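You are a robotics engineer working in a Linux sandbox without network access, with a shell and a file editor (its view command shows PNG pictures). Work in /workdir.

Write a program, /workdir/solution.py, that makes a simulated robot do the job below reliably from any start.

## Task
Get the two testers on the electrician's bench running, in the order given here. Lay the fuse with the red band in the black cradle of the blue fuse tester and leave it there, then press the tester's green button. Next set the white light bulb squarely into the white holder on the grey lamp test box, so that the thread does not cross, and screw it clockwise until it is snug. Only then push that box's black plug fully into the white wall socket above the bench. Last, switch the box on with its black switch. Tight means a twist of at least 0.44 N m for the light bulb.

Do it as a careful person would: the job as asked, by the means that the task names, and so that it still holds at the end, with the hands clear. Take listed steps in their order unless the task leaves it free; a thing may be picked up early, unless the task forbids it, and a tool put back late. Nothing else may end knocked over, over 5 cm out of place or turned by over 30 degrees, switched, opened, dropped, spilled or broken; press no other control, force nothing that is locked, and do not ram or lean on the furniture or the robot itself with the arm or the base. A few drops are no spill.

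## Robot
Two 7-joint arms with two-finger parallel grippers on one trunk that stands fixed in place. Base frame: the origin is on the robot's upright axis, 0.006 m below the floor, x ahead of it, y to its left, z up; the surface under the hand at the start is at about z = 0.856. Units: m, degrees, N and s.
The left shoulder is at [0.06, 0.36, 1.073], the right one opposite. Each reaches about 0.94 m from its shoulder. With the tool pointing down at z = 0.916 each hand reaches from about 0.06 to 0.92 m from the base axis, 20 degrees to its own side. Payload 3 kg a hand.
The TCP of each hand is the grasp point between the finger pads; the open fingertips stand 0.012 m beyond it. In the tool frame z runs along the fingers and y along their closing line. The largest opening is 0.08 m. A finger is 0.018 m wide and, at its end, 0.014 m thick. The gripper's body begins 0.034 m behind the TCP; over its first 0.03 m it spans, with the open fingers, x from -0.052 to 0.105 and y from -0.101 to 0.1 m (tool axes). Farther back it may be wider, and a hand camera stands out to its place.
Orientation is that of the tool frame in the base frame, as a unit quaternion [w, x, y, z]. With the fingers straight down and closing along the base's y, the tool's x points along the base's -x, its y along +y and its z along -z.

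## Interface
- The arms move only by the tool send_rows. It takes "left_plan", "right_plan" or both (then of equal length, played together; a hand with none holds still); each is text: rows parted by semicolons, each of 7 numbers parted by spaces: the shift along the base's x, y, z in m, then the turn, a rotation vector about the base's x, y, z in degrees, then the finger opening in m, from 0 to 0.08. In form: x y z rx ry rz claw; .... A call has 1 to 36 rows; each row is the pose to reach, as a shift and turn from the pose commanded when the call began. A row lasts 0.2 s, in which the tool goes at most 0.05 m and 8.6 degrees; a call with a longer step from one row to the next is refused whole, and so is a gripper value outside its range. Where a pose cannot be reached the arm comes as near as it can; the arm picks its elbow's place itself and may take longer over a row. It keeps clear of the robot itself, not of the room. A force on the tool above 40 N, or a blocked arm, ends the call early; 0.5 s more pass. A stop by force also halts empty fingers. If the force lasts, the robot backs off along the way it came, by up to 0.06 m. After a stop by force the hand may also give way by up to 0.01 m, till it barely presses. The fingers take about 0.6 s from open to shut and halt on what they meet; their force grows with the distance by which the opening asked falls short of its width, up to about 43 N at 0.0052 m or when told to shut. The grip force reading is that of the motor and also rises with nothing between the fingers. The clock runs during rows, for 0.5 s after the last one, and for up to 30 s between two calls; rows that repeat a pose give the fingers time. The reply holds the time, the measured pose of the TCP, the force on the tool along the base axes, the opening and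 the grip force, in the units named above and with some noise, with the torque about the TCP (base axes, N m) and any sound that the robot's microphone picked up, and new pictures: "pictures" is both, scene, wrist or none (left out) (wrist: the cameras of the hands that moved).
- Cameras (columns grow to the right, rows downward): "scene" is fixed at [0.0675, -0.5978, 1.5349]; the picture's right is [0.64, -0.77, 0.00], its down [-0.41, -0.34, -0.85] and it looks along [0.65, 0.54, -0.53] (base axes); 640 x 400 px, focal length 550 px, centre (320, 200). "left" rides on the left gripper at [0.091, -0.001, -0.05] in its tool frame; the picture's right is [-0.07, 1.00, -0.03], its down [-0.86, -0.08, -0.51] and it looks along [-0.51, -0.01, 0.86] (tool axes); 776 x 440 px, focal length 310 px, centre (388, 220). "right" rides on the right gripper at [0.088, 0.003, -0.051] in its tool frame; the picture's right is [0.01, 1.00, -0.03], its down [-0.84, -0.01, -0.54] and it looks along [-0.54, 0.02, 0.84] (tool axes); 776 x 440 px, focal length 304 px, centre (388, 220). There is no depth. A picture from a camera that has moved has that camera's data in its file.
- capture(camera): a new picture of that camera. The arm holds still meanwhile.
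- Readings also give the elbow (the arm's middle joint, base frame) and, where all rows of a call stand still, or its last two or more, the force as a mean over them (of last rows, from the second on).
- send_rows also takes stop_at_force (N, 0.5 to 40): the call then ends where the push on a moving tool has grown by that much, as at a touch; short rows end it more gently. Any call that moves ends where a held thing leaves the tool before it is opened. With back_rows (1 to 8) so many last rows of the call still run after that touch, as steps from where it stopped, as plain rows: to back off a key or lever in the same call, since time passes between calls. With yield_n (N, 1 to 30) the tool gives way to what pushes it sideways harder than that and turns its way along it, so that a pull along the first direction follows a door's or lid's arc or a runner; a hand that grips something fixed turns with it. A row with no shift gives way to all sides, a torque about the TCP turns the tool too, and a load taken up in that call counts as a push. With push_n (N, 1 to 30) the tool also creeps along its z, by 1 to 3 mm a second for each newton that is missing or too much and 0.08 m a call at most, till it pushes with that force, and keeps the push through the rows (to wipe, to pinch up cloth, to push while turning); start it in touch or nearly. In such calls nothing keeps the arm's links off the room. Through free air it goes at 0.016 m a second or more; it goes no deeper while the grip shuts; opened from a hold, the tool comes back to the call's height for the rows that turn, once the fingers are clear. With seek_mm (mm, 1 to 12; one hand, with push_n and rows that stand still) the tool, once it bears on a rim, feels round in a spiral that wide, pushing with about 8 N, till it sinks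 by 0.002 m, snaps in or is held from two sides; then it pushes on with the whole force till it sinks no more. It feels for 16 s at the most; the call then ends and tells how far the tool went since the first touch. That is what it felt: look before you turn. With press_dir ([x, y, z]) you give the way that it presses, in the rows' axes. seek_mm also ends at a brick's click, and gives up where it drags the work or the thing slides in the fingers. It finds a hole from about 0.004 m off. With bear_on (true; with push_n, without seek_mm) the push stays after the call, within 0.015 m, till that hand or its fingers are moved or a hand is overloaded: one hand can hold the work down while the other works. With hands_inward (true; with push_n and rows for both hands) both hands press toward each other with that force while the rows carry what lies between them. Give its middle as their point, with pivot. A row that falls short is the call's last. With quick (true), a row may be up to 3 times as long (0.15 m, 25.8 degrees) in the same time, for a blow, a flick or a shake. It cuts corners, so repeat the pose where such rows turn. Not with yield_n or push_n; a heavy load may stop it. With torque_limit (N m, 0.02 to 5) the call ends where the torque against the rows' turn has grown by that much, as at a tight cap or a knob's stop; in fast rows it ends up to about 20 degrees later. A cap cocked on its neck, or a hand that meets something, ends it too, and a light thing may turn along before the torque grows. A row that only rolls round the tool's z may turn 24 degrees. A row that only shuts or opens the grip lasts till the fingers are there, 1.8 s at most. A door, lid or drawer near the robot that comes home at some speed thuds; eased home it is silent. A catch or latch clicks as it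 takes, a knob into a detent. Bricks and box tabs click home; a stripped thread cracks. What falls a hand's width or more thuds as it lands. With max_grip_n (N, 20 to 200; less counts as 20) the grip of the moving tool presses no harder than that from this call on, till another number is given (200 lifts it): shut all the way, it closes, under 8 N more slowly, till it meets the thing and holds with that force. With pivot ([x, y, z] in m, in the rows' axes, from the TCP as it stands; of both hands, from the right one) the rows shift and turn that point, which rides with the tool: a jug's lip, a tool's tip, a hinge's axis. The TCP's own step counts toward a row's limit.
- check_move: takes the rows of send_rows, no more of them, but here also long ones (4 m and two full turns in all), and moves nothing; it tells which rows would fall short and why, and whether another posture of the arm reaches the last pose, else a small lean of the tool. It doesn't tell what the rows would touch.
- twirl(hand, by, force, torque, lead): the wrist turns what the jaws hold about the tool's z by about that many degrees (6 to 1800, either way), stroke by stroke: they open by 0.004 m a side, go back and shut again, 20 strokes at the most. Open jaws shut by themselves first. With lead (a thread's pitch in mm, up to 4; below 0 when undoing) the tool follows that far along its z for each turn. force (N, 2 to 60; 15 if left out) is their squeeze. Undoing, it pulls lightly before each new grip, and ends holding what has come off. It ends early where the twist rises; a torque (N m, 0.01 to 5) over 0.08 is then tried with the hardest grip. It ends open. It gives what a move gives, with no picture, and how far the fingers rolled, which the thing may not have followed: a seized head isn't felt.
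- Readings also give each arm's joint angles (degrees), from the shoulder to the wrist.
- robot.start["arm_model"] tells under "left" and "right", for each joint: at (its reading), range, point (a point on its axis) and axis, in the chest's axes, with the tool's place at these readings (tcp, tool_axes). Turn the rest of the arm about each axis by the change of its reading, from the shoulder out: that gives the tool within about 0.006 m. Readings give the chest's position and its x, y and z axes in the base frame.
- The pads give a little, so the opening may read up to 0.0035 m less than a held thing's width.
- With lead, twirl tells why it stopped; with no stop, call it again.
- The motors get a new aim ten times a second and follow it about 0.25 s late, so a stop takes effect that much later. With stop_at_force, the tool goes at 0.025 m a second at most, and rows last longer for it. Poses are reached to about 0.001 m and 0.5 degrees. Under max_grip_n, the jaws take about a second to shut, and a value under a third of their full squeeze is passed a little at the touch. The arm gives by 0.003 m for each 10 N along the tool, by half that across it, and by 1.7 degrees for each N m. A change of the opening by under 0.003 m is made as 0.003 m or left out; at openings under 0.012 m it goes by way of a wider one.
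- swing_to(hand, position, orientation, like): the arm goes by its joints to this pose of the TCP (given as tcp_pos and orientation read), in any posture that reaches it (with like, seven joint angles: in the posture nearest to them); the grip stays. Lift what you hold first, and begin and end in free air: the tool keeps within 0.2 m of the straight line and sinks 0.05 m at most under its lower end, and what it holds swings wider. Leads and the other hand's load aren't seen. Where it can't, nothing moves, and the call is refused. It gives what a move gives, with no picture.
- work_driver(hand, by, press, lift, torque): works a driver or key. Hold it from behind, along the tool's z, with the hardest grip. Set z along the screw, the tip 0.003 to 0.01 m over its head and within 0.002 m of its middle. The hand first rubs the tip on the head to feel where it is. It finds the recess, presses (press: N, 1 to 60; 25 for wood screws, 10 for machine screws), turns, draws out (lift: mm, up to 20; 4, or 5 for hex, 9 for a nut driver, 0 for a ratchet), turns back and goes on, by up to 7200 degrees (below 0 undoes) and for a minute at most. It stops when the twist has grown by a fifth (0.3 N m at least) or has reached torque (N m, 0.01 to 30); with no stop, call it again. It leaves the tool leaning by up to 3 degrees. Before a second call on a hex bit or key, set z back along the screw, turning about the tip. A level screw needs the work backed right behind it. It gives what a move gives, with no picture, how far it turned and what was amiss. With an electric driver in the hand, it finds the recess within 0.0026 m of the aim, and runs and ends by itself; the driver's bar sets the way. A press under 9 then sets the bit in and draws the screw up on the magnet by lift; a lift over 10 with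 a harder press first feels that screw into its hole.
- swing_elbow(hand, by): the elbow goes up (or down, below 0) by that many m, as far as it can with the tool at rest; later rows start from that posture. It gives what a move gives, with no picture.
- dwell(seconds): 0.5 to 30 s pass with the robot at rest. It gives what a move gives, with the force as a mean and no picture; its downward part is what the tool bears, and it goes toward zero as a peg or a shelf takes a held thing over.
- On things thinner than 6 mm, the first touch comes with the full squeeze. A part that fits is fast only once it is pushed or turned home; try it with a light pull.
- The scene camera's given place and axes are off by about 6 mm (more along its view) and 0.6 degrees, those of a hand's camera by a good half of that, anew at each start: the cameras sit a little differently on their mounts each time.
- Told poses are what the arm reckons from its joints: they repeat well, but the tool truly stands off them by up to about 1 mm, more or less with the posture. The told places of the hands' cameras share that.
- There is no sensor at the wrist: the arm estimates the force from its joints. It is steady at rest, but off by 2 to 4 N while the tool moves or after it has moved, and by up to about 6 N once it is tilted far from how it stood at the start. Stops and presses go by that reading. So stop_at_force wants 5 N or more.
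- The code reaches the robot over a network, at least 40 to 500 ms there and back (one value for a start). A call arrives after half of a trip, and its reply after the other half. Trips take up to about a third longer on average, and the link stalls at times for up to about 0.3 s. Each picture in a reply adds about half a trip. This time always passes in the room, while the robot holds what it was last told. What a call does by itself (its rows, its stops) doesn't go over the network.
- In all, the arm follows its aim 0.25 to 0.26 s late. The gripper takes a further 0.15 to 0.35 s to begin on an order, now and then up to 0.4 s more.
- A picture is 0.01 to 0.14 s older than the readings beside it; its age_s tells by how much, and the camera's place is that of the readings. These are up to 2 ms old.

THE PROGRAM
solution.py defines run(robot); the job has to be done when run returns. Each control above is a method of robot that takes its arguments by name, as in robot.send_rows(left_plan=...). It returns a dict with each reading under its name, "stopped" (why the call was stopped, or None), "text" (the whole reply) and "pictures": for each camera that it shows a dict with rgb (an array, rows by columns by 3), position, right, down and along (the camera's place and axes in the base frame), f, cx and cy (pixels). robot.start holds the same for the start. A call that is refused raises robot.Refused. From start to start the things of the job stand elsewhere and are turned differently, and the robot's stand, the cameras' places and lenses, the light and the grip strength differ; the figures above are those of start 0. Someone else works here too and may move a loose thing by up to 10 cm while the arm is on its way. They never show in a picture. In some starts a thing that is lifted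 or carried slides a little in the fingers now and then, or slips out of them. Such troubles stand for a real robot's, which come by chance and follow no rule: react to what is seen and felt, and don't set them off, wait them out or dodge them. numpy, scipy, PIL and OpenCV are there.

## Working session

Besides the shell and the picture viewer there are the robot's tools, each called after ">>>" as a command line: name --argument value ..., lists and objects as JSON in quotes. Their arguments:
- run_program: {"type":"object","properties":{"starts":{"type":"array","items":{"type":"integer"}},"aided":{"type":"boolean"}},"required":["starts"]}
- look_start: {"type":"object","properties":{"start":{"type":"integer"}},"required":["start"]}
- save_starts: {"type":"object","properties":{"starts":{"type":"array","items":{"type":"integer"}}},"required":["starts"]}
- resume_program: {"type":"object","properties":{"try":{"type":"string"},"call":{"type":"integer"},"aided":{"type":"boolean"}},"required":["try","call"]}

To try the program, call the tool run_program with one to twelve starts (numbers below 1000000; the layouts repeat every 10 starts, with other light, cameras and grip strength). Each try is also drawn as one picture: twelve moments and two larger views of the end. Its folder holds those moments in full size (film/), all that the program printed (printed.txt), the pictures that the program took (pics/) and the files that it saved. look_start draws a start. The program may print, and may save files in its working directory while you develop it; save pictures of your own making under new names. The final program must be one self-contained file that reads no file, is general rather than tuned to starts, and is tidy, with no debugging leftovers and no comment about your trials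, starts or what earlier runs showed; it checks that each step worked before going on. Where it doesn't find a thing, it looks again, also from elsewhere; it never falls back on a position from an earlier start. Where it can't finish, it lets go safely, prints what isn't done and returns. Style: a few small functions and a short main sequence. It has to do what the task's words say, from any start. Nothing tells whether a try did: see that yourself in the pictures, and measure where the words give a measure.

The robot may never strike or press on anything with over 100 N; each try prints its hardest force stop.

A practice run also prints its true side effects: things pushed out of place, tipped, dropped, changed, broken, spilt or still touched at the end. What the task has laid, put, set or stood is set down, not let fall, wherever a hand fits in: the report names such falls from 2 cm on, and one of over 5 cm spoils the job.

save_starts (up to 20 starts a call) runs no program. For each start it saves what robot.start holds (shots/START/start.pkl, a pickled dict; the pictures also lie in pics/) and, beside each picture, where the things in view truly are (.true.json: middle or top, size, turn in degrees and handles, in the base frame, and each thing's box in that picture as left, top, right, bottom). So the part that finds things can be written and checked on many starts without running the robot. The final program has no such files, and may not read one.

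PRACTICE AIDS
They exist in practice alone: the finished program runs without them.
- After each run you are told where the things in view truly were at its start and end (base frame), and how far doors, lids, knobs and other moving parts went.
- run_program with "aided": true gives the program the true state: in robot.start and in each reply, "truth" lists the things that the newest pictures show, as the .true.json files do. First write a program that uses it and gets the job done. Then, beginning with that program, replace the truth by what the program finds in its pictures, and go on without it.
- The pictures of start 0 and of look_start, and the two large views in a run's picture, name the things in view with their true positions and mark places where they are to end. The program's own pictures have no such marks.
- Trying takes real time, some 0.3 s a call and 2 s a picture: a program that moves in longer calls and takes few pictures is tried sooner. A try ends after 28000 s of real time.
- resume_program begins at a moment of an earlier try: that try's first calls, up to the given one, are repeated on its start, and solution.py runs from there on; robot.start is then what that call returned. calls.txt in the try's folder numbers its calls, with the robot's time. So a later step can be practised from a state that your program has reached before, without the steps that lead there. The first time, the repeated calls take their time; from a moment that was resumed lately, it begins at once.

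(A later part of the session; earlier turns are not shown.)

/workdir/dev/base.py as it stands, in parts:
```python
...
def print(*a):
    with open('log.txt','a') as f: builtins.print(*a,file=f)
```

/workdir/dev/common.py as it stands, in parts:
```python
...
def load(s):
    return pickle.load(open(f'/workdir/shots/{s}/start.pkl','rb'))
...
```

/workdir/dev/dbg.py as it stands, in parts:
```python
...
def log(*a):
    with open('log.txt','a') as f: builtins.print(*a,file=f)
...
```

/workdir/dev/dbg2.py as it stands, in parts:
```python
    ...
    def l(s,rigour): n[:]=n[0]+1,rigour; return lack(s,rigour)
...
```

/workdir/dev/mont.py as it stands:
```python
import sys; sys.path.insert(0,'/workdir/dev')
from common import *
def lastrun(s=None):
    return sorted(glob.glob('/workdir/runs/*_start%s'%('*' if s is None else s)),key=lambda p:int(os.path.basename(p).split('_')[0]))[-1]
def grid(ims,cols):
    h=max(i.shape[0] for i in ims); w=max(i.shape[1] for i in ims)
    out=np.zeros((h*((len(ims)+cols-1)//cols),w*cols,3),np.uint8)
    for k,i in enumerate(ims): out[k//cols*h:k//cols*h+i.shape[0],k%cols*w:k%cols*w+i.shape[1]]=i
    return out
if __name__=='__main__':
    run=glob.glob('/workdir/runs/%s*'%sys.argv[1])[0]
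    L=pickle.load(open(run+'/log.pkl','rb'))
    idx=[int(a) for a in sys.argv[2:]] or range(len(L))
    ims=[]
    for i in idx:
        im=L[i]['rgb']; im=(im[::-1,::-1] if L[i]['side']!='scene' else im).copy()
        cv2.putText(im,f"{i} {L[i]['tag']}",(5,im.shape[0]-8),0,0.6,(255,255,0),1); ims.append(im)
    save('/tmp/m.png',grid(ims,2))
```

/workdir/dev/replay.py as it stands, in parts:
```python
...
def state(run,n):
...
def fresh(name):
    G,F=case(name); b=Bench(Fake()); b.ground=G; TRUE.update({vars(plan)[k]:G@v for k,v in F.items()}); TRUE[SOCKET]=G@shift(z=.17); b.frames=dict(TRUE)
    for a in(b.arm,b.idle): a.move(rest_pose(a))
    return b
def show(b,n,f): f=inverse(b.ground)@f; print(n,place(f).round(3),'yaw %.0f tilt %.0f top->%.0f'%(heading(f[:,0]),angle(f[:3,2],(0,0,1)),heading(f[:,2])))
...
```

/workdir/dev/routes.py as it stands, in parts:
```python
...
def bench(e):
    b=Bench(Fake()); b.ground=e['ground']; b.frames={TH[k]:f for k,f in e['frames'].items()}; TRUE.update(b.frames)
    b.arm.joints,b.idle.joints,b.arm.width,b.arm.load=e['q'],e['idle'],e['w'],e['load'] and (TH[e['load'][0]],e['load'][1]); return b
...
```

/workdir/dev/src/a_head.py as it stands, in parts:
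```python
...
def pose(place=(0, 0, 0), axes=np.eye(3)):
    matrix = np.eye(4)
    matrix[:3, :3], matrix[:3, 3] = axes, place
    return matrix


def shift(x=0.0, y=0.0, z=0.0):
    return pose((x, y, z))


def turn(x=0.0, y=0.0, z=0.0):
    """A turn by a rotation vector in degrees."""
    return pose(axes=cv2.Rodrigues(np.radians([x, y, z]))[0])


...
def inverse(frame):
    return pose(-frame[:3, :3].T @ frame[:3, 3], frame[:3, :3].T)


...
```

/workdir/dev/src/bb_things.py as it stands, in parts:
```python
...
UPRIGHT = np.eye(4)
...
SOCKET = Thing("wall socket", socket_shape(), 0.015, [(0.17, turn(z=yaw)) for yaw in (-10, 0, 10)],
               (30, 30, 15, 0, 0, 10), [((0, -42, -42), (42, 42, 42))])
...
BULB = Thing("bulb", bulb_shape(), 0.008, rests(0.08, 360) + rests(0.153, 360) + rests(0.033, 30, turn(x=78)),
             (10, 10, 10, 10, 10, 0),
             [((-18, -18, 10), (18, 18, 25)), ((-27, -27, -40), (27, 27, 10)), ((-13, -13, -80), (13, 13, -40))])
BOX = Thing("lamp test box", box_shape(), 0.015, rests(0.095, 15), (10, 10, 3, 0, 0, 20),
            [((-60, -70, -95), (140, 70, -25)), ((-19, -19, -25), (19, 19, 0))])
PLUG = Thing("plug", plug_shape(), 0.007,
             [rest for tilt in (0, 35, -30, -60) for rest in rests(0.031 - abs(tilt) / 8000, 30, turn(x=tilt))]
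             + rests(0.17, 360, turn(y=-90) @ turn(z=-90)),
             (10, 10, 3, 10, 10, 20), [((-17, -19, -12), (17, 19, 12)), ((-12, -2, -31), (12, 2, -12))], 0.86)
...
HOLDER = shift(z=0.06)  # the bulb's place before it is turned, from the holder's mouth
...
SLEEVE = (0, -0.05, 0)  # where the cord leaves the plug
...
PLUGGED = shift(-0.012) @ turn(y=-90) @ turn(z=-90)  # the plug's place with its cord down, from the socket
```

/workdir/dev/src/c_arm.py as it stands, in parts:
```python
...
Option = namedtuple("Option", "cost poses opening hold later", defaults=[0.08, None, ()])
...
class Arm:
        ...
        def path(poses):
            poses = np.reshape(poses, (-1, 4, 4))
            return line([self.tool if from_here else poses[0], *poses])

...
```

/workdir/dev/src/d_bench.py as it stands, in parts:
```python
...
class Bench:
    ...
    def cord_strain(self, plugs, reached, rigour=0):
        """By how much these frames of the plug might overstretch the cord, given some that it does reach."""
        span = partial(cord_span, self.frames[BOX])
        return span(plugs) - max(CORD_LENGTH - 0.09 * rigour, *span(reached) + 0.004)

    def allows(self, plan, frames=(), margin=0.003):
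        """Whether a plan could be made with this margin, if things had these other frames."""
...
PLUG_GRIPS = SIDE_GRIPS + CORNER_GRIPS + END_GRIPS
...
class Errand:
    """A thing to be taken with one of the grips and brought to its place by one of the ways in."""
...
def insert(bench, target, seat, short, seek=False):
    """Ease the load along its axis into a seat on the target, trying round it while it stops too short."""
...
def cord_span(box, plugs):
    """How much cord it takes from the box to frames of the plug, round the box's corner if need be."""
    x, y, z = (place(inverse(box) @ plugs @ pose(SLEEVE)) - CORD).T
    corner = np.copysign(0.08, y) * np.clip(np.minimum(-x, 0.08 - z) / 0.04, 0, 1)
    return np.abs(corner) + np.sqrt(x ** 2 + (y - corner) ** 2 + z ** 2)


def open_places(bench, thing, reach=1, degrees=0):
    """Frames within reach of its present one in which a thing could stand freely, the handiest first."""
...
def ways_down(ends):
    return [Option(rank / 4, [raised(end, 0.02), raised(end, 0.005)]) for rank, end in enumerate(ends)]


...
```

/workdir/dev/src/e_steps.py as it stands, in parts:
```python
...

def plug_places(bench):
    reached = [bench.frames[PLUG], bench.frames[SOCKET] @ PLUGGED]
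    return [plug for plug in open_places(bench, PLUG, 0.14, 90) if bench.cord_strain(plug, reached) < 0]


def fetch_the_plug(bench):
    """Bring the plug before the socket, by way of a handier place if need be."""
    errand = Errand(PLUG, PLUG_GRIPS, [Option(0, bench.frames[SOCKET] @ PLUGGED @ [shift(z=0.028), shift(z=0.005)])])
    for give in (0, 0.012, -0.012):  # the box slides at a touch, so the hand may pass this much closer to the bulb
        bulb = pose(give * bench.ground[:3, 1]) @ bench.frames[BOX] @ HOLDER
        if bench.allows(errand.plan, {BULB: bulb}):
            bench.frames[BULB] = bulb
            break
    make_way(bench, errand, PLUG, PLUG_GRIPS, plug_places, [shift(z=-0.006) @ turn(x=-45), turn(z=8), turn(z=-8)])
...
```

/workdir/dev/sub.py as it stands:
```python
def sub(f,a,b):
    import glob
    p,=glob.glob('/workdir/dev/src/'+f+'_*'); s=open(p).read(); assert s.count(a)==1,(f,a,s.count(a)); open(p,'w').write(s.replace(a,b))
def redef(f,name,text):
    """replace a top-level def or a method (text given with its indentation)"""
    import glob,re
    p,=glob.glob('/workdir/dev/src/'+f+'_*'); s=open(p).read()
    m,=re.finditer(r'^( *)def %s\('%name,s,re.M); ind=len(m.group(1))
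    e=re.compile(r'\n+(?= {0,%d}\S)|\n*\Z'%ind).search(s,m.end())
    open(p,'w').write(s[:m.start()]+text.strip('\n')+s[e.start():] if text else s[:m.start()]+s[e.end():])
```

View /workdir/runs/041_start7/film.png

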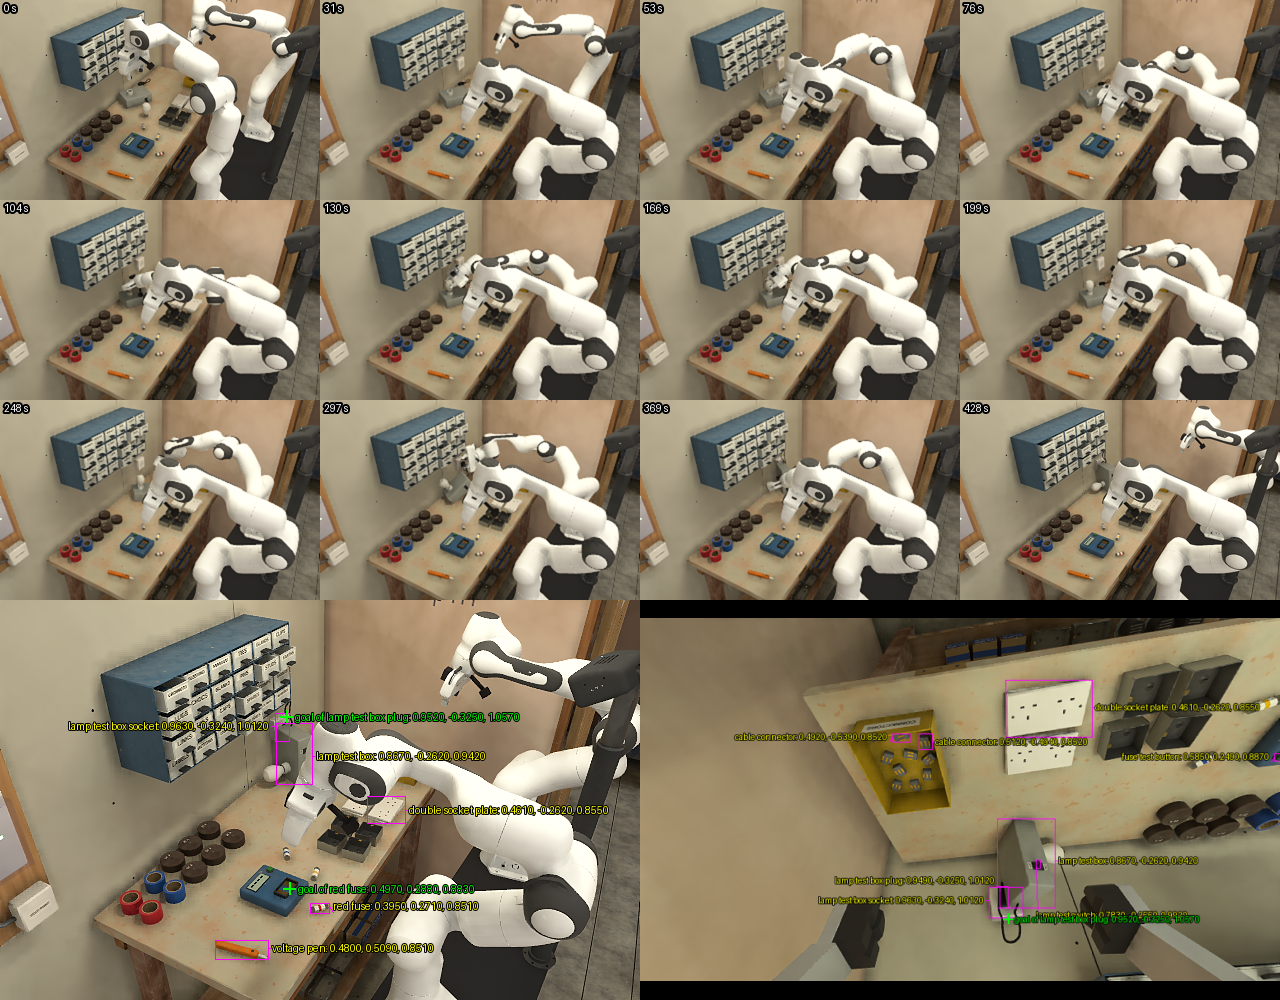

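```bash
cd /workdir && ls runs/041_start7/pics | head -80 | tr '\n' ' '; echo; sed -n '/## plug_in call 79/,/## plug_in call 155/p' runs/041_start7/printed.txt | cut -c1-170 | head -120; cat dev/pics.py; cat dev/way.py
```

```text
000_left.json 000_left.png 000_right.json 000_right.png 000_scene.json 000_scene.png 002_left.json 002_left.png 005_right.json 005_right.png 007_right.json 007_right.png 009_right.json 009_right.png 012_right.json 012_right.png 017_right.json 017_right.png 022_right.json 022_right.png 025_right.json 025_right.png 031_right.json 031_right.png 034_right.json 034_right.png 037_right.json 037_right.png 042_right.json 042_right.png 050_right.json 050_right.png 055_right.json 055_right.png 061_right.json 061_right.png 103_right.json 103_right.png 109_right.json 109_right.png 116_right.json 116_right.png 123_right.json 123_right.png 128_right.json 128_right.png 138_right.json 138_right.png 143_right.json 143_right.png 145_right.json 145_right.png 152_right.json 152_right.png 157_right.json 157_right.png 165_right.json 165_right.png 170_right.json 170_right.png 181_right.json 181_right.png 184_right.json 184_right.png 190_right.json 190_right.png 193_right.json 193_right.png 197_right.json 197_right.png 199_right.json 199_right.png 205_right.json 205_right.png 209_right.json 209_right.png 212_right.json 212_right.png 217_right.json 217_right.png 
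"""python3 dev/pics.py RUN pic.. (fN = first picture of fit N) -> /tmp/m.png, upright, small"""
import sys; sys.path.insert(0,'/workdir/dev')
from mont import *
ims=[]
for a in sys.argv[1:]:
    if 'start' in a: d=glob.glob('/workdir/runs/%s*'%a)[0]; L=pickle.load(open(d+'/log.pkl','rb')); F=pickle.load(open(d+'/fits.pkl','rb')); continue
    for k in ([k for k,c in F[int(a[1:])][3]] if a[0]=='f' else [int(a)]):
        im=L[k]['rgb']; im=cv2.resize(im[::-1,::-1] if L[k]['down'][2]>0 or (abs(L[k]['down'][2])<.3 and L[k]['down'][0]>0) else im,(466,264),interpolation=cv2.INTER_AREA)
        cv2.putText(im,f"{a} p{k} {L[k]['tag']}",(5,255),0,0.5,(255,255,0),1); ims.append(im)
save('/tmp/m.png',grid(ims,min(3,len(ims))))
"""python3 dev/way.py RUN_startN first last : tool path in the ground frame"""
import sys,re; sys.path.insert(0,'/workdir/dev')
from replay import *
b,F=state(sys.argv[1],999)
for l in open(glob.glob('/workdir/runs/%s/log.txt'%sys.argv[1])[0]):
    m=re.match(r'[.!](\d+) (s\w+) . t (\S+) (\[.*?\]) F (\[.*?\]) M .* w (\S+) q (\[.*?\]) (.*)',l)
    if m and int(sys.argv[2])<=int(m[1])<=int(sys.argv[3]): print(m[1],m[2][:2],m[3],*apply(inverse(b.ground),eval(m[4])).round(3),'F%.0f'%length(eval(m[5])),m[6],m[7].replace(' ',''),m[8][:8])
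```

```bash
cd /workdir && python3 - <<'E'
import pickle
L=pickle.load(open('runs/041_start7/log.pkl','rb'))
print([(k,l['tag']) for k,l in enumerate(L)])
E
python3 dev/way.py 041_start7 93 156
```

```text
[(0, '0 '), (1, '0 '), (2, '0 '), (3, '2 find_the_bench'), (4, '4 find_the_bench'), (5, '6 find_the_bench'), (6, '8 find_the_bench'), (7, '10 find_the_bench'), (8, '14 find_the_bench'), (9, '18 find_the_bench'), (10, '20 find_the_bench'), (11, '25 fit_the_bulb'), (12, '28 fit_the_bulb'), (13, '30 fit_the_bulb'), (14, '34 fit_the_bulb'), (15, '41 fit_the_bulb'), (16, '45 fit_the_bulb'), (17, '50 fit_the_bulb'), (18, '82 plug_in'), (19, '87 plug_in'), (20, '93 plug_in'), (21, '99 plug_in'), (22, '103 plug_in'), (23, '112 set_down'), (24, '116 set_down'), (25, '118 set_down'), (26, '124 set_down'), (27, '128 set_down'), (28, '136 set_down'), (29, '140 set_down'), (30, '150 set_down'), (31, '153 set_down'), (32, '158 plug_in'), (33, '161 plug_in'), (34, '165 plug_in'), (35, '167 plug_in'), (36, '172 plug_in'), (37, '176 plug_in'), (38, '179 switch_on'), (39, '183 switch_on'), (40, '185 switch_on'), (41, '192 switch_on'), (42, '196 switch_on'), (43, '198 switch_on'), (44, '204 switch_on'), (45, '208 switch_on'), (46, '210 switch_on'), (47, '216 switch_on'), (48, '220 switch_on'), (49, '222 switch_on'), (50, '227 switch_on'), (51, '231 switch_on'), (52, '233 switch_on')]
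94 sw 198.7 -0.09 -0.012 0.069 F2 0.08 [-1,49,-3,75,45,43,-66] dq 0.4  
95 sw 200.4 -0.075 0.002 0.067 F1 0.08 [9,50,-11,75,27,34,-25] dq 1.3  
96 sw 202.0 -0.064 0.028 0.074 F1 0.08 [15,51,-14,76,12,27,6] dq 0.8  
97 sw 203.4 -0.054 0.072 0.085 F2 0.08 [22,52,-19,77,-1,20,34] dq 0.3  
98 se 205.2 -0.053 0.071 0.086 F2 0.056 [22,52,-19,77,-1,20,34]    
100 se 211.0 -0.026 0.063 0.047 F4 0.056 [18,62,-18,64,0,22,34]  {'stop_
101 se 217.2 -0.025 0.063 0.047 F4 0.0448 [18,62,-18,64,0,23,34]    
102 se 218.4 -0.025 0.063 0.055 F5 0.0448 [18,61,-18,64,0,24,34]    
104 sw 220.2 -0.052 0.016 0.058 F3 0.0448 [11,54,-10,73,3,24,15] dq 0.7  
105 sw 221.4 -0.083 -0.012 0.07 F4 0.0446 [4,46,-4,83,6,23,-4] dq 0.5  
106 sw 222.7 -0.137 -0.025 0.067 F2 0.0446 [-5,39,5,95,10,24,-28] dq 0.6  
107 se 226.4 -0.137 -0.025 0.046 F2 0.0446 [-5,41,5,94,10,23,-28]  {'stop_
108 se 228.2 -0.138 -0.026 0.046 F3 0.0604 [-5,41,5,94,10,23,-28]    
109 se 229.8 -0.165 -0.03 0.109 F1 0.0606 [-6,30,6,102,11,26,-28]    
110 sw 231.8 -0.154 -0.018 0.161 F2 0.0606 [-2,33,4,85,-6,53,19] dq 0.3  
111 se 233.6 -0.154 -0.017 0.161 F2 0.0796 [-2,33,4,85,-6,53,19]    
113 sw 235.5 -0.147 -0.03 0.159 F2 0.0796 [-3,36,4,78,-1,60,-20] dq 0.6  
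114 sw 237.2 -0.143 -0.037 0.16 F2 0.0796 [-4,40,2,70,4,67,-58] dq 0.5  
115 sw 238.9 -0.14 -0.041 0.161 F2 0.0796 [-4,44,1,64,10,73,-96] dq 0.6  
117 sw 241.4 -0.2 -0.075 0.135 F0 0.0796 [-5,25,-4,105,59,39,-97] dq 1.6  
119 sw 246.6 -0.17 -0.051 0.13 F1 0.0796 [-6,31,-2,95,48,47,-52] dq 0.7  
120 sw 248.5 -0.151 -0.035 0.117 F1 0.0796 [-5,38,-2,84,38,55,-8] dq 0.5  
121 sw 250.3 -0.141 -0.03 0.1 F2 0.0796 [-5,44,-1,73,29,64,36] dq 0.2  
122 sw 252.1 -0.139 -0.034 0.083 F3 0.0796 [-4,51,-1,63,19,72,80] dq 0.2  
123 se 253.9 -0.139 -0.034 0.083 F2 0.0498 [-4,51,-1,63,19,72,80]    
125 se 259.9 -0.14 -0.019 0.035 F2 0.0498 [-3,53,0,66,20,66,79]  {'stop_
126 se 263.9 -0.14 -0.019 0.034 F2 0.0363 [-3,53,0,66,20,66,79]    
127 se 265.1 -0.14 -0.018 0.046 F3 0.0363 [-3,52,0,66,20,67,80]    
129 sw 267.1 -0.124 0.021 0.055 F3 0.0363 [-10,54,9,68,38,64,62] dq 0.8  
130 sw 268.3 -0.1 0.036 0.089 F5 0.0363 [-17,55,18,69,57,62,45] dq 0.8  
131 sw 269.6 -0.075 0.023 0.135 F7 0.0363 [-24,56,26,72,77,59,27] dq 0.5  
132 sw 270.9 -0.059 0.043 0.17 F6 0.0363 [-30,60,38,75,99,58,7] dq 0.4  
133 sw 272.2 -0.048 0.039 0.209 F7 0.0363 [-35,63,50,80,122,56,-13] dq 0.4  
134 sw 273.6 -0.045 -0.006 0.164 F6 0.0363 [-40,68,57,83,146,50,-29] dq 1.2  
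135 sw 274.4 -0.043 -0.0 0.169 F6 0.0363 [-40,68,58,82,148,50,-29] dq 1.8  
137 se 275.6 -0.04 0.001 0.169 F4 0.0363 [-40,69,58,82,149,50,-28]    
138 se 277.6 -0.031 -0.0 0.171 F3 0.0363 [-38,69,58,78,148,49,-28]  {'stop_
139 se 281.3 -0.023 -0.001 0.171 F3 0.0361 [-36,70,57,75,146,46,-25]  {'push_
141 se 287.3 -0.015 0.0 0.169 F31 0.0359 [-34,70,55,72,148,46,-26]  {'push_
142 se 289.9 -0.016 -0.001 0.167 F4 0.0519 [-34,70,55,73,149,46,-26]    
143 se 291.5 -0.073 -0.001 0.168 F5 0.0519 [-44,64,58,92,148,53,-28]    
144 sw 293.2 -0.067 0.057 0.237 F7 0.0519 [-40,60,56,86,124,56,-24] dq 1.1  
145 sw 294.9 -0.079 0.099 0.262 F7 0.0521 [-36,58,52,78,87,57,-20] dq 0.8  
146 sw 296.6 -0.091 0.112 0.251 F4 0.0526 [-32,55,49,71,51,58,-15] dq 0.9  
147 sw 298.2 -0.085 0.074 0.237 F8 0.0526 [-27,53,45,62,16,60,-10] dq 1.9  
148 sw 300.1 -0.062 -0.008 0.285 F17 0.0515 [-22,51,44,52,-30,63,-4] dq 1.5  
149 se 303.1 -0.061 -0.006 0.279 F9 0.0792 [-22,51,44,52,-30,64,-4]    
151 sw 305.2 -0.069 -0.038 0.255 F2 0.0798 [-28,53,43,54,-4,61,-43] dq 1.1  
152 sw 306.9 -0.073 -0.085 0.25 F2 0.0798 [-36,55,44,57,20,59,-81] dq 0.2  
154 sw 308.9 -0.065 -0.03 0.21 F34 0.0792 [-21,44,26,72,19,40,-55] dq 3.3  
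155 sw 309.9 -0.064 -0.023 0.211 F2 0.0798 [-21,44,26,73,19,39,-53] dq 14.5 
156 sw 311.2 -0.06 -0.004 0.249 F2 0.0798 [-20,45,29,65,3,48,-34] dq 1.3  
```

```bash
cd /workdir && python3 dev/pics.py 041_start7 18 19 21 22 23 25 26 27 28 29 30 31
```

```text
(no output)
```

View /tmp/m.png

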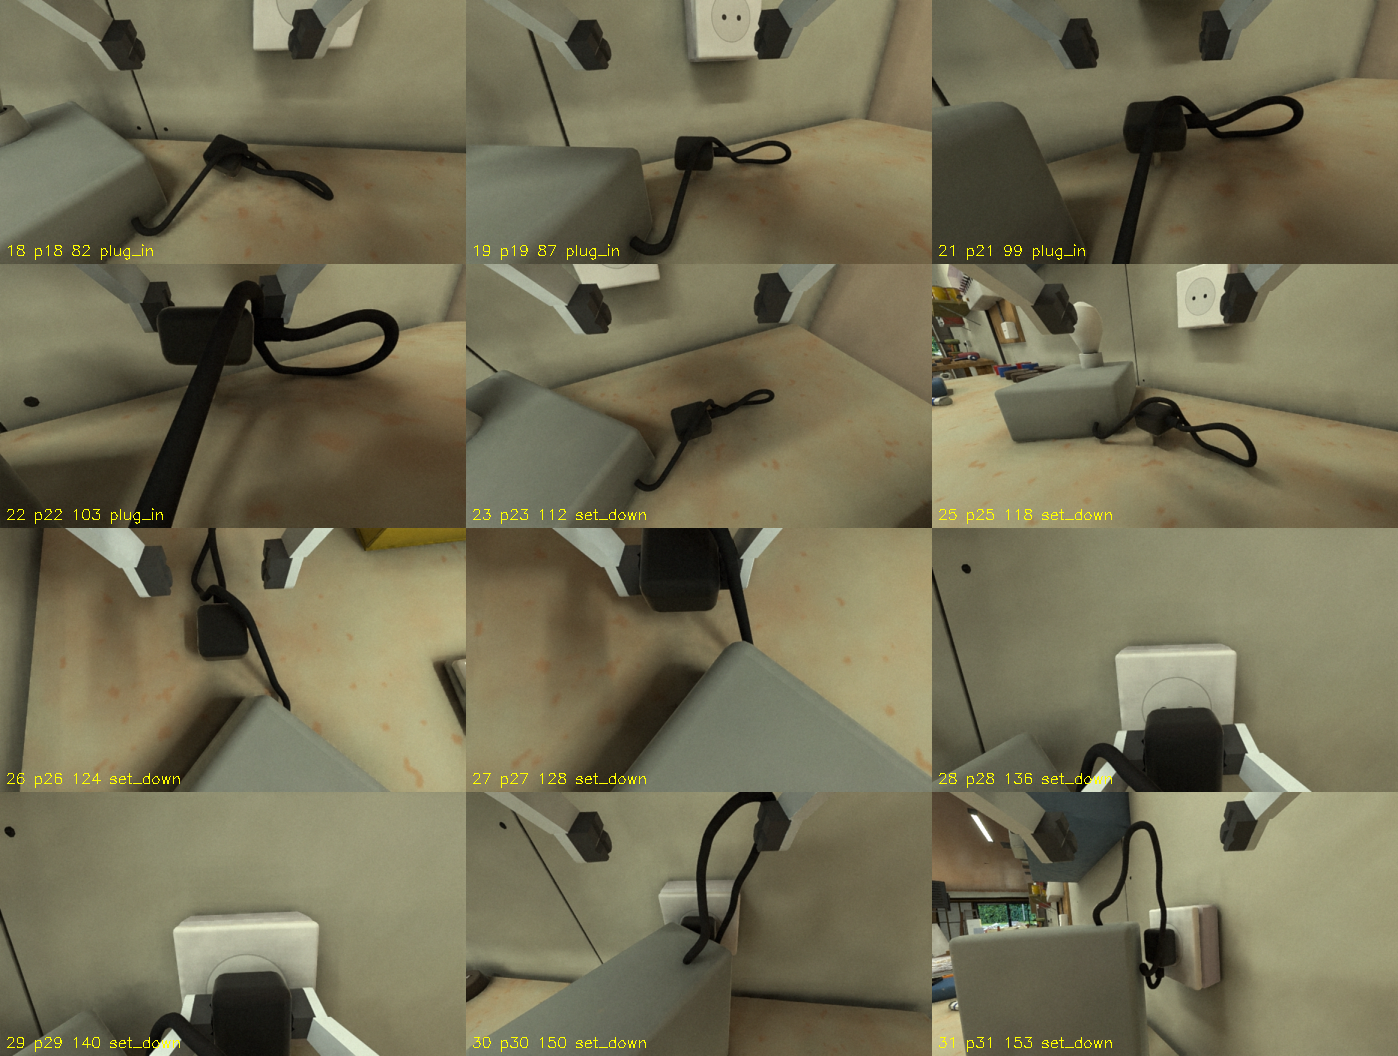

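```bash
cd /workdir && cp -r dev/src dev/src_041 && grep -n "SLEEVE\|^CORD" dev/src/bb_things.py && cat dev/replay.py && cat dev/sub.py && cat dev/restore.py | head -40 && cat dev/nofuse.py
```

```text
88:CORD = (0.16, 0, -0.07)  # where the cord leaves the box, from the holder's mouth
89:SLEEVE = (0, -0.05, 0)  # where the cord leaves the plug
90:CORD_LENGTH = 0.255  # as far as the cord surely reaches between its stiff ends
"""bench state of a run at a fit index, and reasons why options fail"""
import sys; sys.path.insert(0,'/workdir/dev')
import plan
from plan import *
from collections import Counter
def state(run,n):
    d=glob.glob('/workdir/runs/%s*'%run)[0]; F=pickle.load(open(d+'/fits.pkl','rb')); L=pickle.load(open(d+'/log.pkl','rb'))
    TH={t.name:t for t in vars(plan).values() if isinstance(t,Thing)}; b=Bench(Fake())
    for kind,name,fr,V in F[:n+1]:
        if kind=='fit' and 'yellow' not in name and 'blue' not in name: b.frames[TH[name]]=fr
        if kind=='fit' and name=='wall socket': b.ground=raised(fr,-.17)
    r=L[V[-1][0]]['reply']
    for a in(b.arm,b.idle): a.read(r,UPRIGHT)
    TRUE.update(b.frames); return b,F
def names(blocks):
    return [([k for k,c in FURNITURE.items() if np.allclose(c[0],lo)]+[t.name for t in TRUE for c in t.bulk if np.allclose(MM*np.array(c[0]),lo)]+['robot'])[0] for f,lo,hi in blocks]
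def reasons(arm,O,blocks,here=False,top=12):
    ex={}; N=names(blocks)
    for o in O:
        path=line([arm.tool if here else o.poses[0],*o.poses]); g=hand_clearance(o.poses,o.opening,blocks)
        if g>-.005: g=hand_clearance(path,o.opening,blocks)
        if g<-.005 and not here: continue
        key='%s>%s'%(plan._tool(o.poses[1]),plan._tool(o.poses[-1]))
        if g<.003: k='hand %s %.0f'%(N[np.argmin([hand_clearance(path,o.opening,[b]) for b in blocks])],g*1000)
        else:
            S,ok=arm.chain.solve(o.poses[0],SEED_POSTURES); S=[arm.joints] if here else S[ok]
            for n in range(2,len(o.poses)+1):
                P=arm.chain.follow(line([path[0],*o.poses[:n]]),S) if len(S) else []
                if not len(P): break
            if not len(P): k='lost%d'%(n-1) if len(S) else 'unreach'
            else:
                c=np.array([[clearance(arm.chain.limbs(p),[b]) for b in blocks] for p in P]); i=c.min(1).argmax()
                k='%s %d/%d limb %s %.0f gap %.0f'%('OK' if c[i].min()>.005 else 'no',(c.min(1)>.005).sum(),len(P),N[c[i].argmin()],c[i].min()*1000,g*1000)
        ex.setdefault(key,Counter())[k]+=1
    for k,v in sorted(ex.items(),key=lambda e:-sum(s[:2] in('OK','no') for s in e[1]))[:top]: print(' ',k,dict(v.most_common(5)))
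def fresh(name):
    G,F=case(name); b=Bench(Fake()); b.ground=G; TRUE.update({vars(plan)[k]:G@v for k,v in F.items()}); TRUE[SOCKET]=G@shift(z=.17); b.frames=dict(TRUE)
    for a in(b.arm,b.idle): a.move(rest_pose(a))
    return b
def show(b,n,f): f=inverse(b.ground)@f; print(n,place(f).round(3),'yaw %.0f tilt %.0f top->%.0f'%(heading(f[:,0]),angle(f[:3,2],(0,0,1)),heading(f[:,2])))
def perpose(arm,O,blocks,top=10):
    N=names(blocks); R=[]
    for o in O:
        segs=[line([a,a,c]) for a,c in zip(o.poses,o.poses[1:])]; g=[hand_clearance(p,o.opening,blocks) for p in segs]; R.append((min(g),o,g,segs))
    seen=Counter()
    for m,o,g,segs in sorted(R,key=lambda e:-e[0]):
        key='%s>%s'%(plan._tool(o.poses[1]),plan._tool(o.poses[-1])); seen[key]+=1
        if seen[key]>1: continue
        if len(seen)>top: break
        S,ok=arm.chain.solve(o.poses[-1],SEED_POSTURES); L=max([clearance(arm.chain.limbs([s]),blocks) for s in S[ok]],default=-1)
        S,ok=arm.chain.solve(o.poses[0],SEED_POSTURES); L0=max([clearance(arm.chain.limbs([s]),blocks) for s in S[ok]],default=-1)
        print('  c%.1f'%o.cost,key,'limbs %.0f %.0f'%(L0*1000,L*1000),[('%.0f'%(x*1000))+(N[np.argmin([hand_clearance(p,o.opening,[k]) for k in blocks])][:6] if x<.004 else '') for x,p in zip(g,segs)])
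def ends(b,grips,lo=-.02):
    e=Errand(PLUG,grips,[]); bl=b.blocks(PLUG); N=names(bl); home=b.frames[SOCKET]@PLUGGED; seen=set()
    for g in list(e.free_grips(b))[::-1]:
        k=plan._tool(home@g.hold)
        if k in seen: continue
        seen.add(k); out=[]; m=1
        for T in (g.poses[1],home@shift(z=.005)@g.hold,home@shift(z=.028)@g.hold):
            S,ok=b.arm.chain.solve(T,SEED_POSTURES); c=np.array([[clearance(b.arm.chain.limbs([s]),[x]) for x in bl] for s in S[ok]]); h=[hand_clearance([T],.05,[x]) for x in bl]; m=min(m,*h)
            out.append('%.0f %s '%(1000*min(h),N[np.argmin(h)][:6])+('/ %.0f %s'%(1000*c.min(1).max(),N[c[c.min(1).argmax()].argmin()][:6]) if ok.any() else 'unreach'))
        if m>lo: print('  ',plan._tool(g.poses[1]),k,out)
def sub(f,a,b):
    import glob
    p,=glob.glob('/workdir/dev/src/'+f+'_*'); s=open(p).read(); assert s.count(a)==1,(f,a,s.count(a)); open(p,'w').write(s.replace(a,b))
def redef(f,name,text):
    """replace a top-level def or a method (text given with its indentation)"""
    import glob,re
    p,=glob.glob('/workdir/dev/src/'+f+'_*'); s=open(p).read()
    m,=re.finditer(r'^( *)def %s\('%name,s,re.M); ind=len(m.group(1))
    e=re.compile(r'\n+(?= {0,%d}\S)|\n*\Z'%ind).search(s,m.end())
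    open(p,'w').write(s[:m.start()]+text.strip('\n')+s[e.start():] if text else s[:m.start()]+s[e.end():])

def restore(robot,runname,n):
    F=pickle.load(open(f'/workdir/runs/{runname}/fits.pkl','rb')); TH={t.name:t for t in globals().values() if isinstance(t,Thing)}; b=Bench(robot)
    L=pickle.load(open(f'/workdir/runs/{runname}/log.pkl','rb'))
    for kind,name,fr,V in F[:n+1]:
        if kind=='fit': b.frames[TH[name]]=fr
        if kind=='fit' and name=='wall socket': b.ground=raised(fr,-.17)
    k,cam=V[-1]; p=L[k]; r=p['reply']; w,x,y,z=r['right_orientation']; T=pose(r['right_tcp_pos'],Rotation.from_quat([x,y,z,w]).as_matrix())
    told=pose(p['position'],np.transpose([p[a] for a in('right','down','along')])); b.arm.mount_error=inverse(T)@cam@inverse(told)@T
    b.arm.aim=b.arm.tool
    if kind=='held': b.arm.load=TH[name],inverse(fr)@b.arm.tool; b.arm.opening=0
    return b

STEPS=[s for s in STEPS if s not in (lay_the_fuse,press_the_button)]
```

```bash
cd /workdir && cat dev/x_slide.py; cat dev/pp; python3 - <<'E'
import sys; sys.path.insert(0,'dev')
from sub import *
redef('e','plug_places','''
def plug_places(bench):
    """Where the plug could stand. One that faces away from the box may have its cord caught, and is turned round."""
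    def spans(plug):
        return cord_span(bench.frames[BOX], plug @ [inverse(pose(SLEEVE)), UPRIGHT])

    def snags(end):
        return to_sleeve > to_middle + 0.015 and not spans(end)[1] < spans(end)[0] < to_middle + 0.01

    reached = bench.frames[PLUG], bench.frames[SOCKET] @ PLUGGED
    to_middle, to_sleeve = spans(bench.frames[PLUG])
    return sorted((end for end in open_places(bench, PLUG, 0.14, 90) if bench.cord_strain(end, reached) < 0), key=snags)
''')
E
dev/mk dev/nofuse.py; python3 - <<'E'
import sys; sys.path.insert(0,'/workdir/dev')
from replay import *
for n in range(10):
    b=fresh(str(n)); p=b.frames[PLUG]; print(n, cord_span(b.frames[BOX], p @ [inverse(pose(SLEEVE)), UPRIGHT]).round(3), cord_span(b.frames[BOX],b.frames[SOCKET]@PLUGGED).round(3))
b,F=state('041_start7',11)
for e in plug_places(b)[:8]: show(b,cord_span(b.frames[BOX], e @ [inverse(pose(SLEEVE)), UPRIGHT]).round(3),e)
E
dev/pp plug 7 | tail -20
```

```text
def experiment(bench):
    box=bench.locate(BOX); bench.locate(PLUG,10,3); arm=bench.arm
    def at(x,y,a): return pose(bench.ground[:3,:3]@(x,y,0))@box@shift(.04)@turn(z=a)@shift(-.04)
    way = bench.begin(Errand(BOX, BOX_GRIPS, lambda *_: [Option(0, [at(-.04,0,-14)])], 1, lift=0).options(bench), BOX)
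    arm.feel(way.poses[1], 9); arm.grip(0); log('## gripped',SPY.n)
    for d in [(0,0,0),(-.01,0,-3.5),(-.02,0,-7),(-.03,0,-10.5),(-.04,0,-14),(-.04,-.02,-14),(-.06,-.02,-14),(-.09,-.02,-14),(-.09,0.03,-30),(-.09,0.06,-50)]:
        arm.move(raised(at(*d)@way.hold,.001),step=.002,degrees=1); arm.robot.capture(camera='scene'); arm.look(); t=TRUTH['lamp test box plug']; u=TRUTH['lamp test box']
        log('##',d,'plug',apply(inverse(bench.ground),t['centre']).round(3),t['yaw'],t.get('tilt'),'box',apply(inverse(bench.ground),u['centre']).round(3),u['yaw'])
STEPS=[find_the_bench,experiment]
#!/bin/bash
# usage: dev/pp STEPS cases...   (offline planner on two cores)
s=$1; shift; printf '%s\n' "$@" | timeout ${T:-560} xargs -P2 -n1 python3 /workdir/dev/plan.py $s 2>&1 | grep -v "^ \|^Trace"
0 [0.277 0.227] 0.247
1 [0.155 0.152] 0.238
2 [0.345 0.296] 0.324
3 [0.135 0.102] 0.21
4 [0.229 0.271] 0.3
5 [0.222 0.232] 0.145
6 [0.183 0.228] 0.158
7 [0.143 0.162] 0.221
8 [0.115 0.139] 0.118
9 [0.209 0.197] 0.204
[0.141 0.14 ] [-0.112  0.006  0.031] yaw -84 tilt 0 top->0
[0.141 0.115] [-0.112  0.006  0.031] yaw -114 tilt 0 top->0
[0.136 0.119] [-0.139  0.006  0.031] yaw -114 tilt 0 top->0
[0.141 0.119] [-0.06   0.035  0.031] yaw -84 tilt 0 top->0
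[0.125 0.112] [-0.086  0.035  0.031] yaw -84 tilt 0 top->0
[0.113 0.111] [-0.112  0.035  0.031] yaw -84 tilt 0 top->0
[0.106 0.102] [-0.165  0.035  0.031] yaw -114 tilt 0 top->0
[0.106 0.091] [-0.139  0.035  0.031] yaw -114 tilt 0 top->0
ok  7 plug [c4.2 -13/40/-0.6>17/30/-0.5 gap12/36 o56 0s] <L35 r1.00 s4 d3 0s> put plug [-0.11 -0.02] 12 [c0.5 -73/20/+0.3>5/70/-0.9 gap13/36 o50 1s] <L125 r1.00 s4 d4 0s> calls 41 8s
```

```bash
cd /workdir && python3 - <<'E'
import sys; sys.path.insert(0,'/workdir/dev')
from replay import *
b,F=state('041_start7',11); b.frames[BULB]=b.frames[BOX]@HOLDER
errand = Errand(PLUG, PLUG_GRIPS, [Option(0, b.frames[SOCKET] @ PLUGGED @ [shift(z=0.028), shift(z=0.005)])])
for e in plug_places(b)[:22]:
    r=[b.allows(errand.plan_plainly,{PLUG:s},0.008) for s in (e,e@shift(z=-0.006) @ turn(x=-45), e@turn(z=8), e@turn(z=-8))]
    r2=b.allows(Errand(PLUG,PLUG_GRIPS,ways_down([e])).plan)
    show(b,(cord_span(b.frames[BOX], e @ [inverse(pose(SLEEVE)), UPRIGHT]).round(3).tolist(),r,r2),e)
E
```

```text
([0.141, 0.14], [True, False, True, True], True) [-0.112  0.006  0.031] yaw -84 tilt 0 top->0
([0.141, 0.115], [True, False, True, True], True) [-0.112  0.006  0.031] yaw -114 tilt 0 top->0
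([0.136, 0.119], [True, False, True, True], True) [-0.139  0.006  0.031] yaw -114 tilt 0 top->0
([0.141, 0.119], [False, False, False, False], True) [-0.06   0.035  0.031] yaw -84 tilt 0 top->0
([0.125, 0.112], [True, False, True, False], True) [-0.086  0.035  0.031] yaw -84 tilt 0 top->0
([0.113, 0.111], [True, False, True, True], True) [-0.112  0.035  0.031] yaw -84 tilt 0 top->0
([0.106, 0.102], [True, False, True, True], True) [-0.165  0.035  0.031] yaw -114 tilt 0 top->0
([0.106, 0.091], [True, False, True, False], True) [-0.139  0.035  0.031] yaw -114 tilt 0 top->0
([0.113, 0.085], [False, False, False, False], False) [-0.112  0.035  0.031] yaw -114 tilt 0 top->0
([0.141, 0.098], [True, False, True, False], False) [-0.06   0.035  0.031] yaw -114 tilt 0 top->0
([0.125, 0.088], [False, False, False, False], False) [-0.086  0.035  0.031] yaw -114 tilt 0 top->0
([0.121, 0.119], [True, False, False, False], True) [-0.06   0.065  0.031] yaw -54 tilt 0 top->0
([0.078, 0.064], [False, False, False, False], False) [-0.139  0.065  0.031] yaw -114 tilt 0 top->0
([0.121, 0.093], [False, False, False, False], False) [-0.06   0.065  0.031] yaw -84 tilt 0 top->0
([0.102, 0.084], [False, False, False, False], False) [-0.086  0.065  0.031] yaw -84 tilt 0 top->0
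([0.087, 0.056], [False, False, False, False], False) [-0.112  0.065  0.031] yaw -114 tilt 0 top->0
([0.087, 0.082], [False, False, True, False], True) [-0.112  0.065  0.031] yaw -84 tilt 0 top->0
([0.121, 0.074], [False, False, False, False], False) [-0.06   0.065  0.031] yaw -114 tilt 0 top->0
([0.102, 0.06], [False, False, False, False], False) [-0.086  0.065  0.031] yaw -114 tilt 0 top->0
([0.049, 0.041], [False, False, False, False], False) [-0.139  0.094  0.031] yaw -114 tilt 0 top->0
([0.105, 0.093], [False, False, False, False], True) [-0.06   0.094  0.031] yaw -54 tilt 0 top->0
([0.063, 0.027], [False, False, False, False], False) [-0.112  0.094  0.031] yaw -114 tilt 0 top->0
```

```bash
cd /workdir && python3 - <<'E'
import sys; sys.path.insert(0,'dev')
from sub import *
sub('e','''    return sorted((end for end in open_places(bench, PLUG, 0.14, 90) if bench.cord_strain(end, reached) < 0), key=snags)''','''    ends = [end for end in open_places(bench, PLUG, 0.14, 90) if bench.cord_strain(end, reached) < 0]
    return [end for end in ends if not snags(end)] or ends''')
sub('e','to_sleeve > to_middle + 0.015','to_sleeve > to_middle')
E
dev/mk dev/nofuse.py; dev/pp plug 7 4 6 8 3 1| tail -20
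```

```text
ok  7 plug [c5.0 -13/40/-0.6>-103/30/-0.5 gap12/11 o56 0s] <L715 r0.88 s6 d4 1s> put plug [-0.14  0.01] -108 [c0.5 -13/20/+0.3>5/110/+0.9 gap32/21 o50 1s] <L213 r1.00 s6 d9 1s> calls 52 6s
ok  6 plug [c2.0 55/17/-0.2>12/100/-1.0 gap14/10 o50 0s] <L61 r1.00 s4 d6 0s> calls 26 1s
ok  4 plug [c5.5 6/30/-0.4>-84/30/-0.4 gap17/19 o68 0s] <L2171 r0.54 s6 d5 7s> put plug [-0.11  0.06] -76 <2710 r0.48 s7 d7 6s> [c0.5 19/1/-0.0>5/70/-0.9 gap21/36 o50 1s] <L63 r1.00 s4 d4 0s> calls 49 17s
ok  3 plug [c3.0 40/44/-0.6>-11/60/+0.9 gap8/32 o50 0s] <L108 r1.00 s5 d5 0s> calls 24 2s
ok  1 plug [c4.5 -7/24/+0.3>-17/109/+0.9 gap8/7 o50 0s] <L198 r1.00 s6 d9 1s> calls 31 2s
ok  8 plug [c5.5 12/41/+0.6>7/50/-0.8 gap7/17 o50 0s] <L3470 r0.42 s10 d8 14s> calls 32 15s
```

>>> run_program --starts '[7,14]' --aided true

```text
start 7: the program ran to its end; ended at 261 s after 146 calls; force stops 0; side effects: none; picture: runs/042_start7/film.png
truly, at the start (base frame, m): red fuse middle [0.395, 0.271, 0.851], turned 54.0 degrees; fuse cradle top [0.497, 0.288, 0.883], turned -86.0 degrees; fuse test button middle [0.585, 0.249, 0.887], slid to -0.0 (shut 0.0, open 0.004); lamp test box middle [0.842, -0.09, 0.889], turned -117.0 degrees; lamp test box plug middle [0.917, -0.258, 0.865], turned -13.0 degrees; lamp test box socket middle [0.963, -0.324, 1.012], turned -85.0 degrees; lamp test switch middle [0.746, -0.098, 0.871], turned to -0.0 degrees (shut 0.0, open 50.0); links packet middle [0.801, 0.366, 1.297], turned -89.0 degrees; lugs packet middle [0.801, 0.366, 1.362], turned -89.0 degrees; links drawer middle [0.818, 0.367, 1.299], slid to 0.0251 (shut 0.0, open 0.128); lugs drawer middle [0.818, 0.367, 1.364], slid to 0.0251 (shut 0.0, open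 0.128); grommets packet middle [0.801, 0.366, 1.427], turned -89.0 degrees; tails drawer middle [0.851, 0.269, 1.299], slid to 0.0 (shut 0.0, open 0.128); chocs drawer middle [0.851, 0.269, 1.364], slid to 0.0 (shut 0.0, open 0.128); buttons drawer middle [0.851, 0.269, 1.234], slid to 0.0 (shut 0.0, open 0.128); grommets drawer middle [0.818, 0.367, 1.429], slid to 0.0252 (shut 0.0, open 0.128)
truly, at the end (base frame, m): red fuse middle [0.395, 0.271, 0.851], turned 54.0 degrees; fuse cradle top [0.497, 0.288, 0.883], turned -86.0 degrees; fuse test button middle [0.585, 0.249, 0.887], slid to -0.0 (shut 0.0, open 0.004); lamp test box middle [0.842, -0.092, 0.889], turned -116.0 degrees; lamp test box plug middle [0.919, -0.231, 0.863], turned 3.0 degrees; lamp test box socket middle [0.963, -0.324, 1.012], turned -85.0 degrees; lamp test switch middle [0.746, -0.102, 0.871], turned to -0.0 degrees (shut 0.0, open 50.0); voltage pen middle [0.48, 0.509, 0.851], turned -75.0 degrees; cable connector middle [0.512, -0.494, 0.852], turned 5.0 degrees; double socket plate middle [0.461, -0.262, 0.855], turned -84.0 degrees; cable connector middle [0.492, -0.539, 0.852], turned 103.0 degrees
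truly, parts that move: fuse test button slides from 0 (shut) to 4 (open) mm: -0 at the start, -0 to -0 on the way, -0 at the end; lamp test switch turns from 0 (shut) to 50 (open) degrees: -0 at the start, -0 to -0 on the way, -0 at the end; links drawer slides from 0 (shut) to 128 (open) mm: 25.1 at the start, 25.1 to 25.1 on the way, 25.1 at the end; lugs drawer slides from 0 (shut) to 128 (open) mm: 25.1 at the start, 25.1 to 25.1 on the way, 25.1 at the end; tails drawer slides from 0 (shut) to 128 (open) mm: 0 at the start, 0 to 0 on the way, 0 at the end; chocs drawer slides from 0 (shut) to 128 (open) mm: 0 at the start, 0 to 0 on the way, 0 at the end; buttons drawer slides from 0 (shut) to 128 (open) mm: 0 at the start, 0 to 0 on the way, 0 at the end; grommets drawer slides from 0 (shut) to 128 (open) mm: 25.2 at the start, 25.2 to 25.2 on the way, 25.2 at the end
Not done, as the right hand finds no clear way: plug in, switch on

start 14: the program ran to its end; ended at 389 s after 190 calls; force stops 2, the hardest at 58 N; side effects: none; picture: runs/042_start14/film.png
truly, at the start (base frame, m): red fuse middle [0.36, 0.072, 0.866], turned -133.0 degrees; fuse cradle top [0.43, 0.266, 0.898], turned -85.0 degrees; fuse test button middle [0.518, 0.228, 0.902], slid to -0.0 (shut 0.0, open 0.004); lamp test box middle [0.789, -0.036, 0.904], turned -136.0 degrees; lamp test box plug middle [0.873, -0.272, 0.877], turned 19.0 degrees; lamp test box socket middle [0.914, -0.331, 1.027], turned -85.0 degrees; lamp test switch middle [0.696, -0.011, 0.886], turned to -0.0 degrees (shut 0.0, open 50.0); buttons drawer middle [0.772, 0.259, 1.249], slid to 0.0254 (shut 0.0, open 0.128); sleeving drawer middle [0.772, 0.259, 1.444], slid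 to 0.0254 (shut 0.0, open 0.128); sleeving packet middle [0.775, 0.259, 1.442], turned -85.0 degrees; buttons packet middle [0.775, 0.259, 1.247], turned -85.0 degrees; pins packet middle [0.772, 0.058, 1.377], turned -89.0 degrees; tails drawer middle [0.797, 0.261, 1.314], slid to 0.0 (shut 0.0, open 0.128); chocs drawer middle [0.797, 0.261, 1.379], slid to 0.0 (shut 0.0, open 0.128); saddles drawer middle [0.807, -0.139, 1.314], slid to 0.0253 (shut 0.0, open 0.128); caps drawer middle [0.806, 0.162, 1.314], slid to -0.0 (shut 0.0, open 0.128)
truly, at the end (base frame, m): fuse cradle top [0.43, 0.266, 0.898], turned -85.0 degrees; fuse test button middle [0.518, 0.228, 0.902], slid to -0.0 (shut 0.0, open 0.004); lamp test box middle [0.792, -0.04, 0.904], turned -135.0 degrees; lamp test box plug middle [0.901, -0.332, 1.027], turned -85.0 degrees; lamp test box socket middle [0.914, -0.331, 1.027], turned -85.0 degrees; lamp test switch middle [0.698, -0.017, 0.898], turned to 50.0 degrees (shut 0.0, open 50.0); voltage pen middle [0.424, 0.497, 0.866], turned -75.0 degrees; cable connector middle [0.465, -0.504, 0.867], turned 5.0 degrees; double socket plate middle [0.405, -0.272, 0.87], turned -80.0 degrees; cable connector middle [0.446, -0.55, 0.867], turned 104.0 degrees; fuse tester middle [0.47, 0.27, 0.883], turned -85.0 degrees; cable connector middle [0.505, -0.503, 0.867], turned -54.0 degrees; connectors bin middle [0.509, -0.547, 0.892], turned -85.0 degrees; cable connector middle [0.492, -0.541, 0.867], turned 72.0 degrees; labels packet middle [0.771, 0.36, 1.247], turned -89.0 degrees; cable connector middle [0.44, -0.602, 0.867], turned -170.0 degrees
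truly, parts that move: fuse test button slides from 0 (shut) to 4 (open) mm: -0 at the start, -0 to -0 on the way, -0 at the end; lamp test switch turns from 0 (shut) to 50 (open) degrees: -0 at the start, -0 to 50 on the way, 50 at the end; buttons drawer slides from 0 (shut) to 128 (open) mm: 25.4 at the start, 25.4 to 25.4 on the way, 25.4 at the end; sleeving drawer slides from 0 (shut) to 128 (open) mm: 25.4 at the start, 25.4 to 25.4 on the way, 25.4 at the end; tails drawer slides from 0 (shut) to 128 (open) mm: 0 at the start, 0 to 0 on the way, 0 at the end; chocs drawer slides from 0 (shut) to 128 (open) mm: 0 at the start, 0 to 0 on the way, 0 at the end; saddles drawer slides from 0 (shut) to 128 (open) mm: 25.3 at the start, 25.3 to 25.3 on the way, 25.3 at the end; caps drawer slides from 0 (shut) to 128 (open) mm: -0 at the start, -0 to -0 on the way, -0 at the end
```

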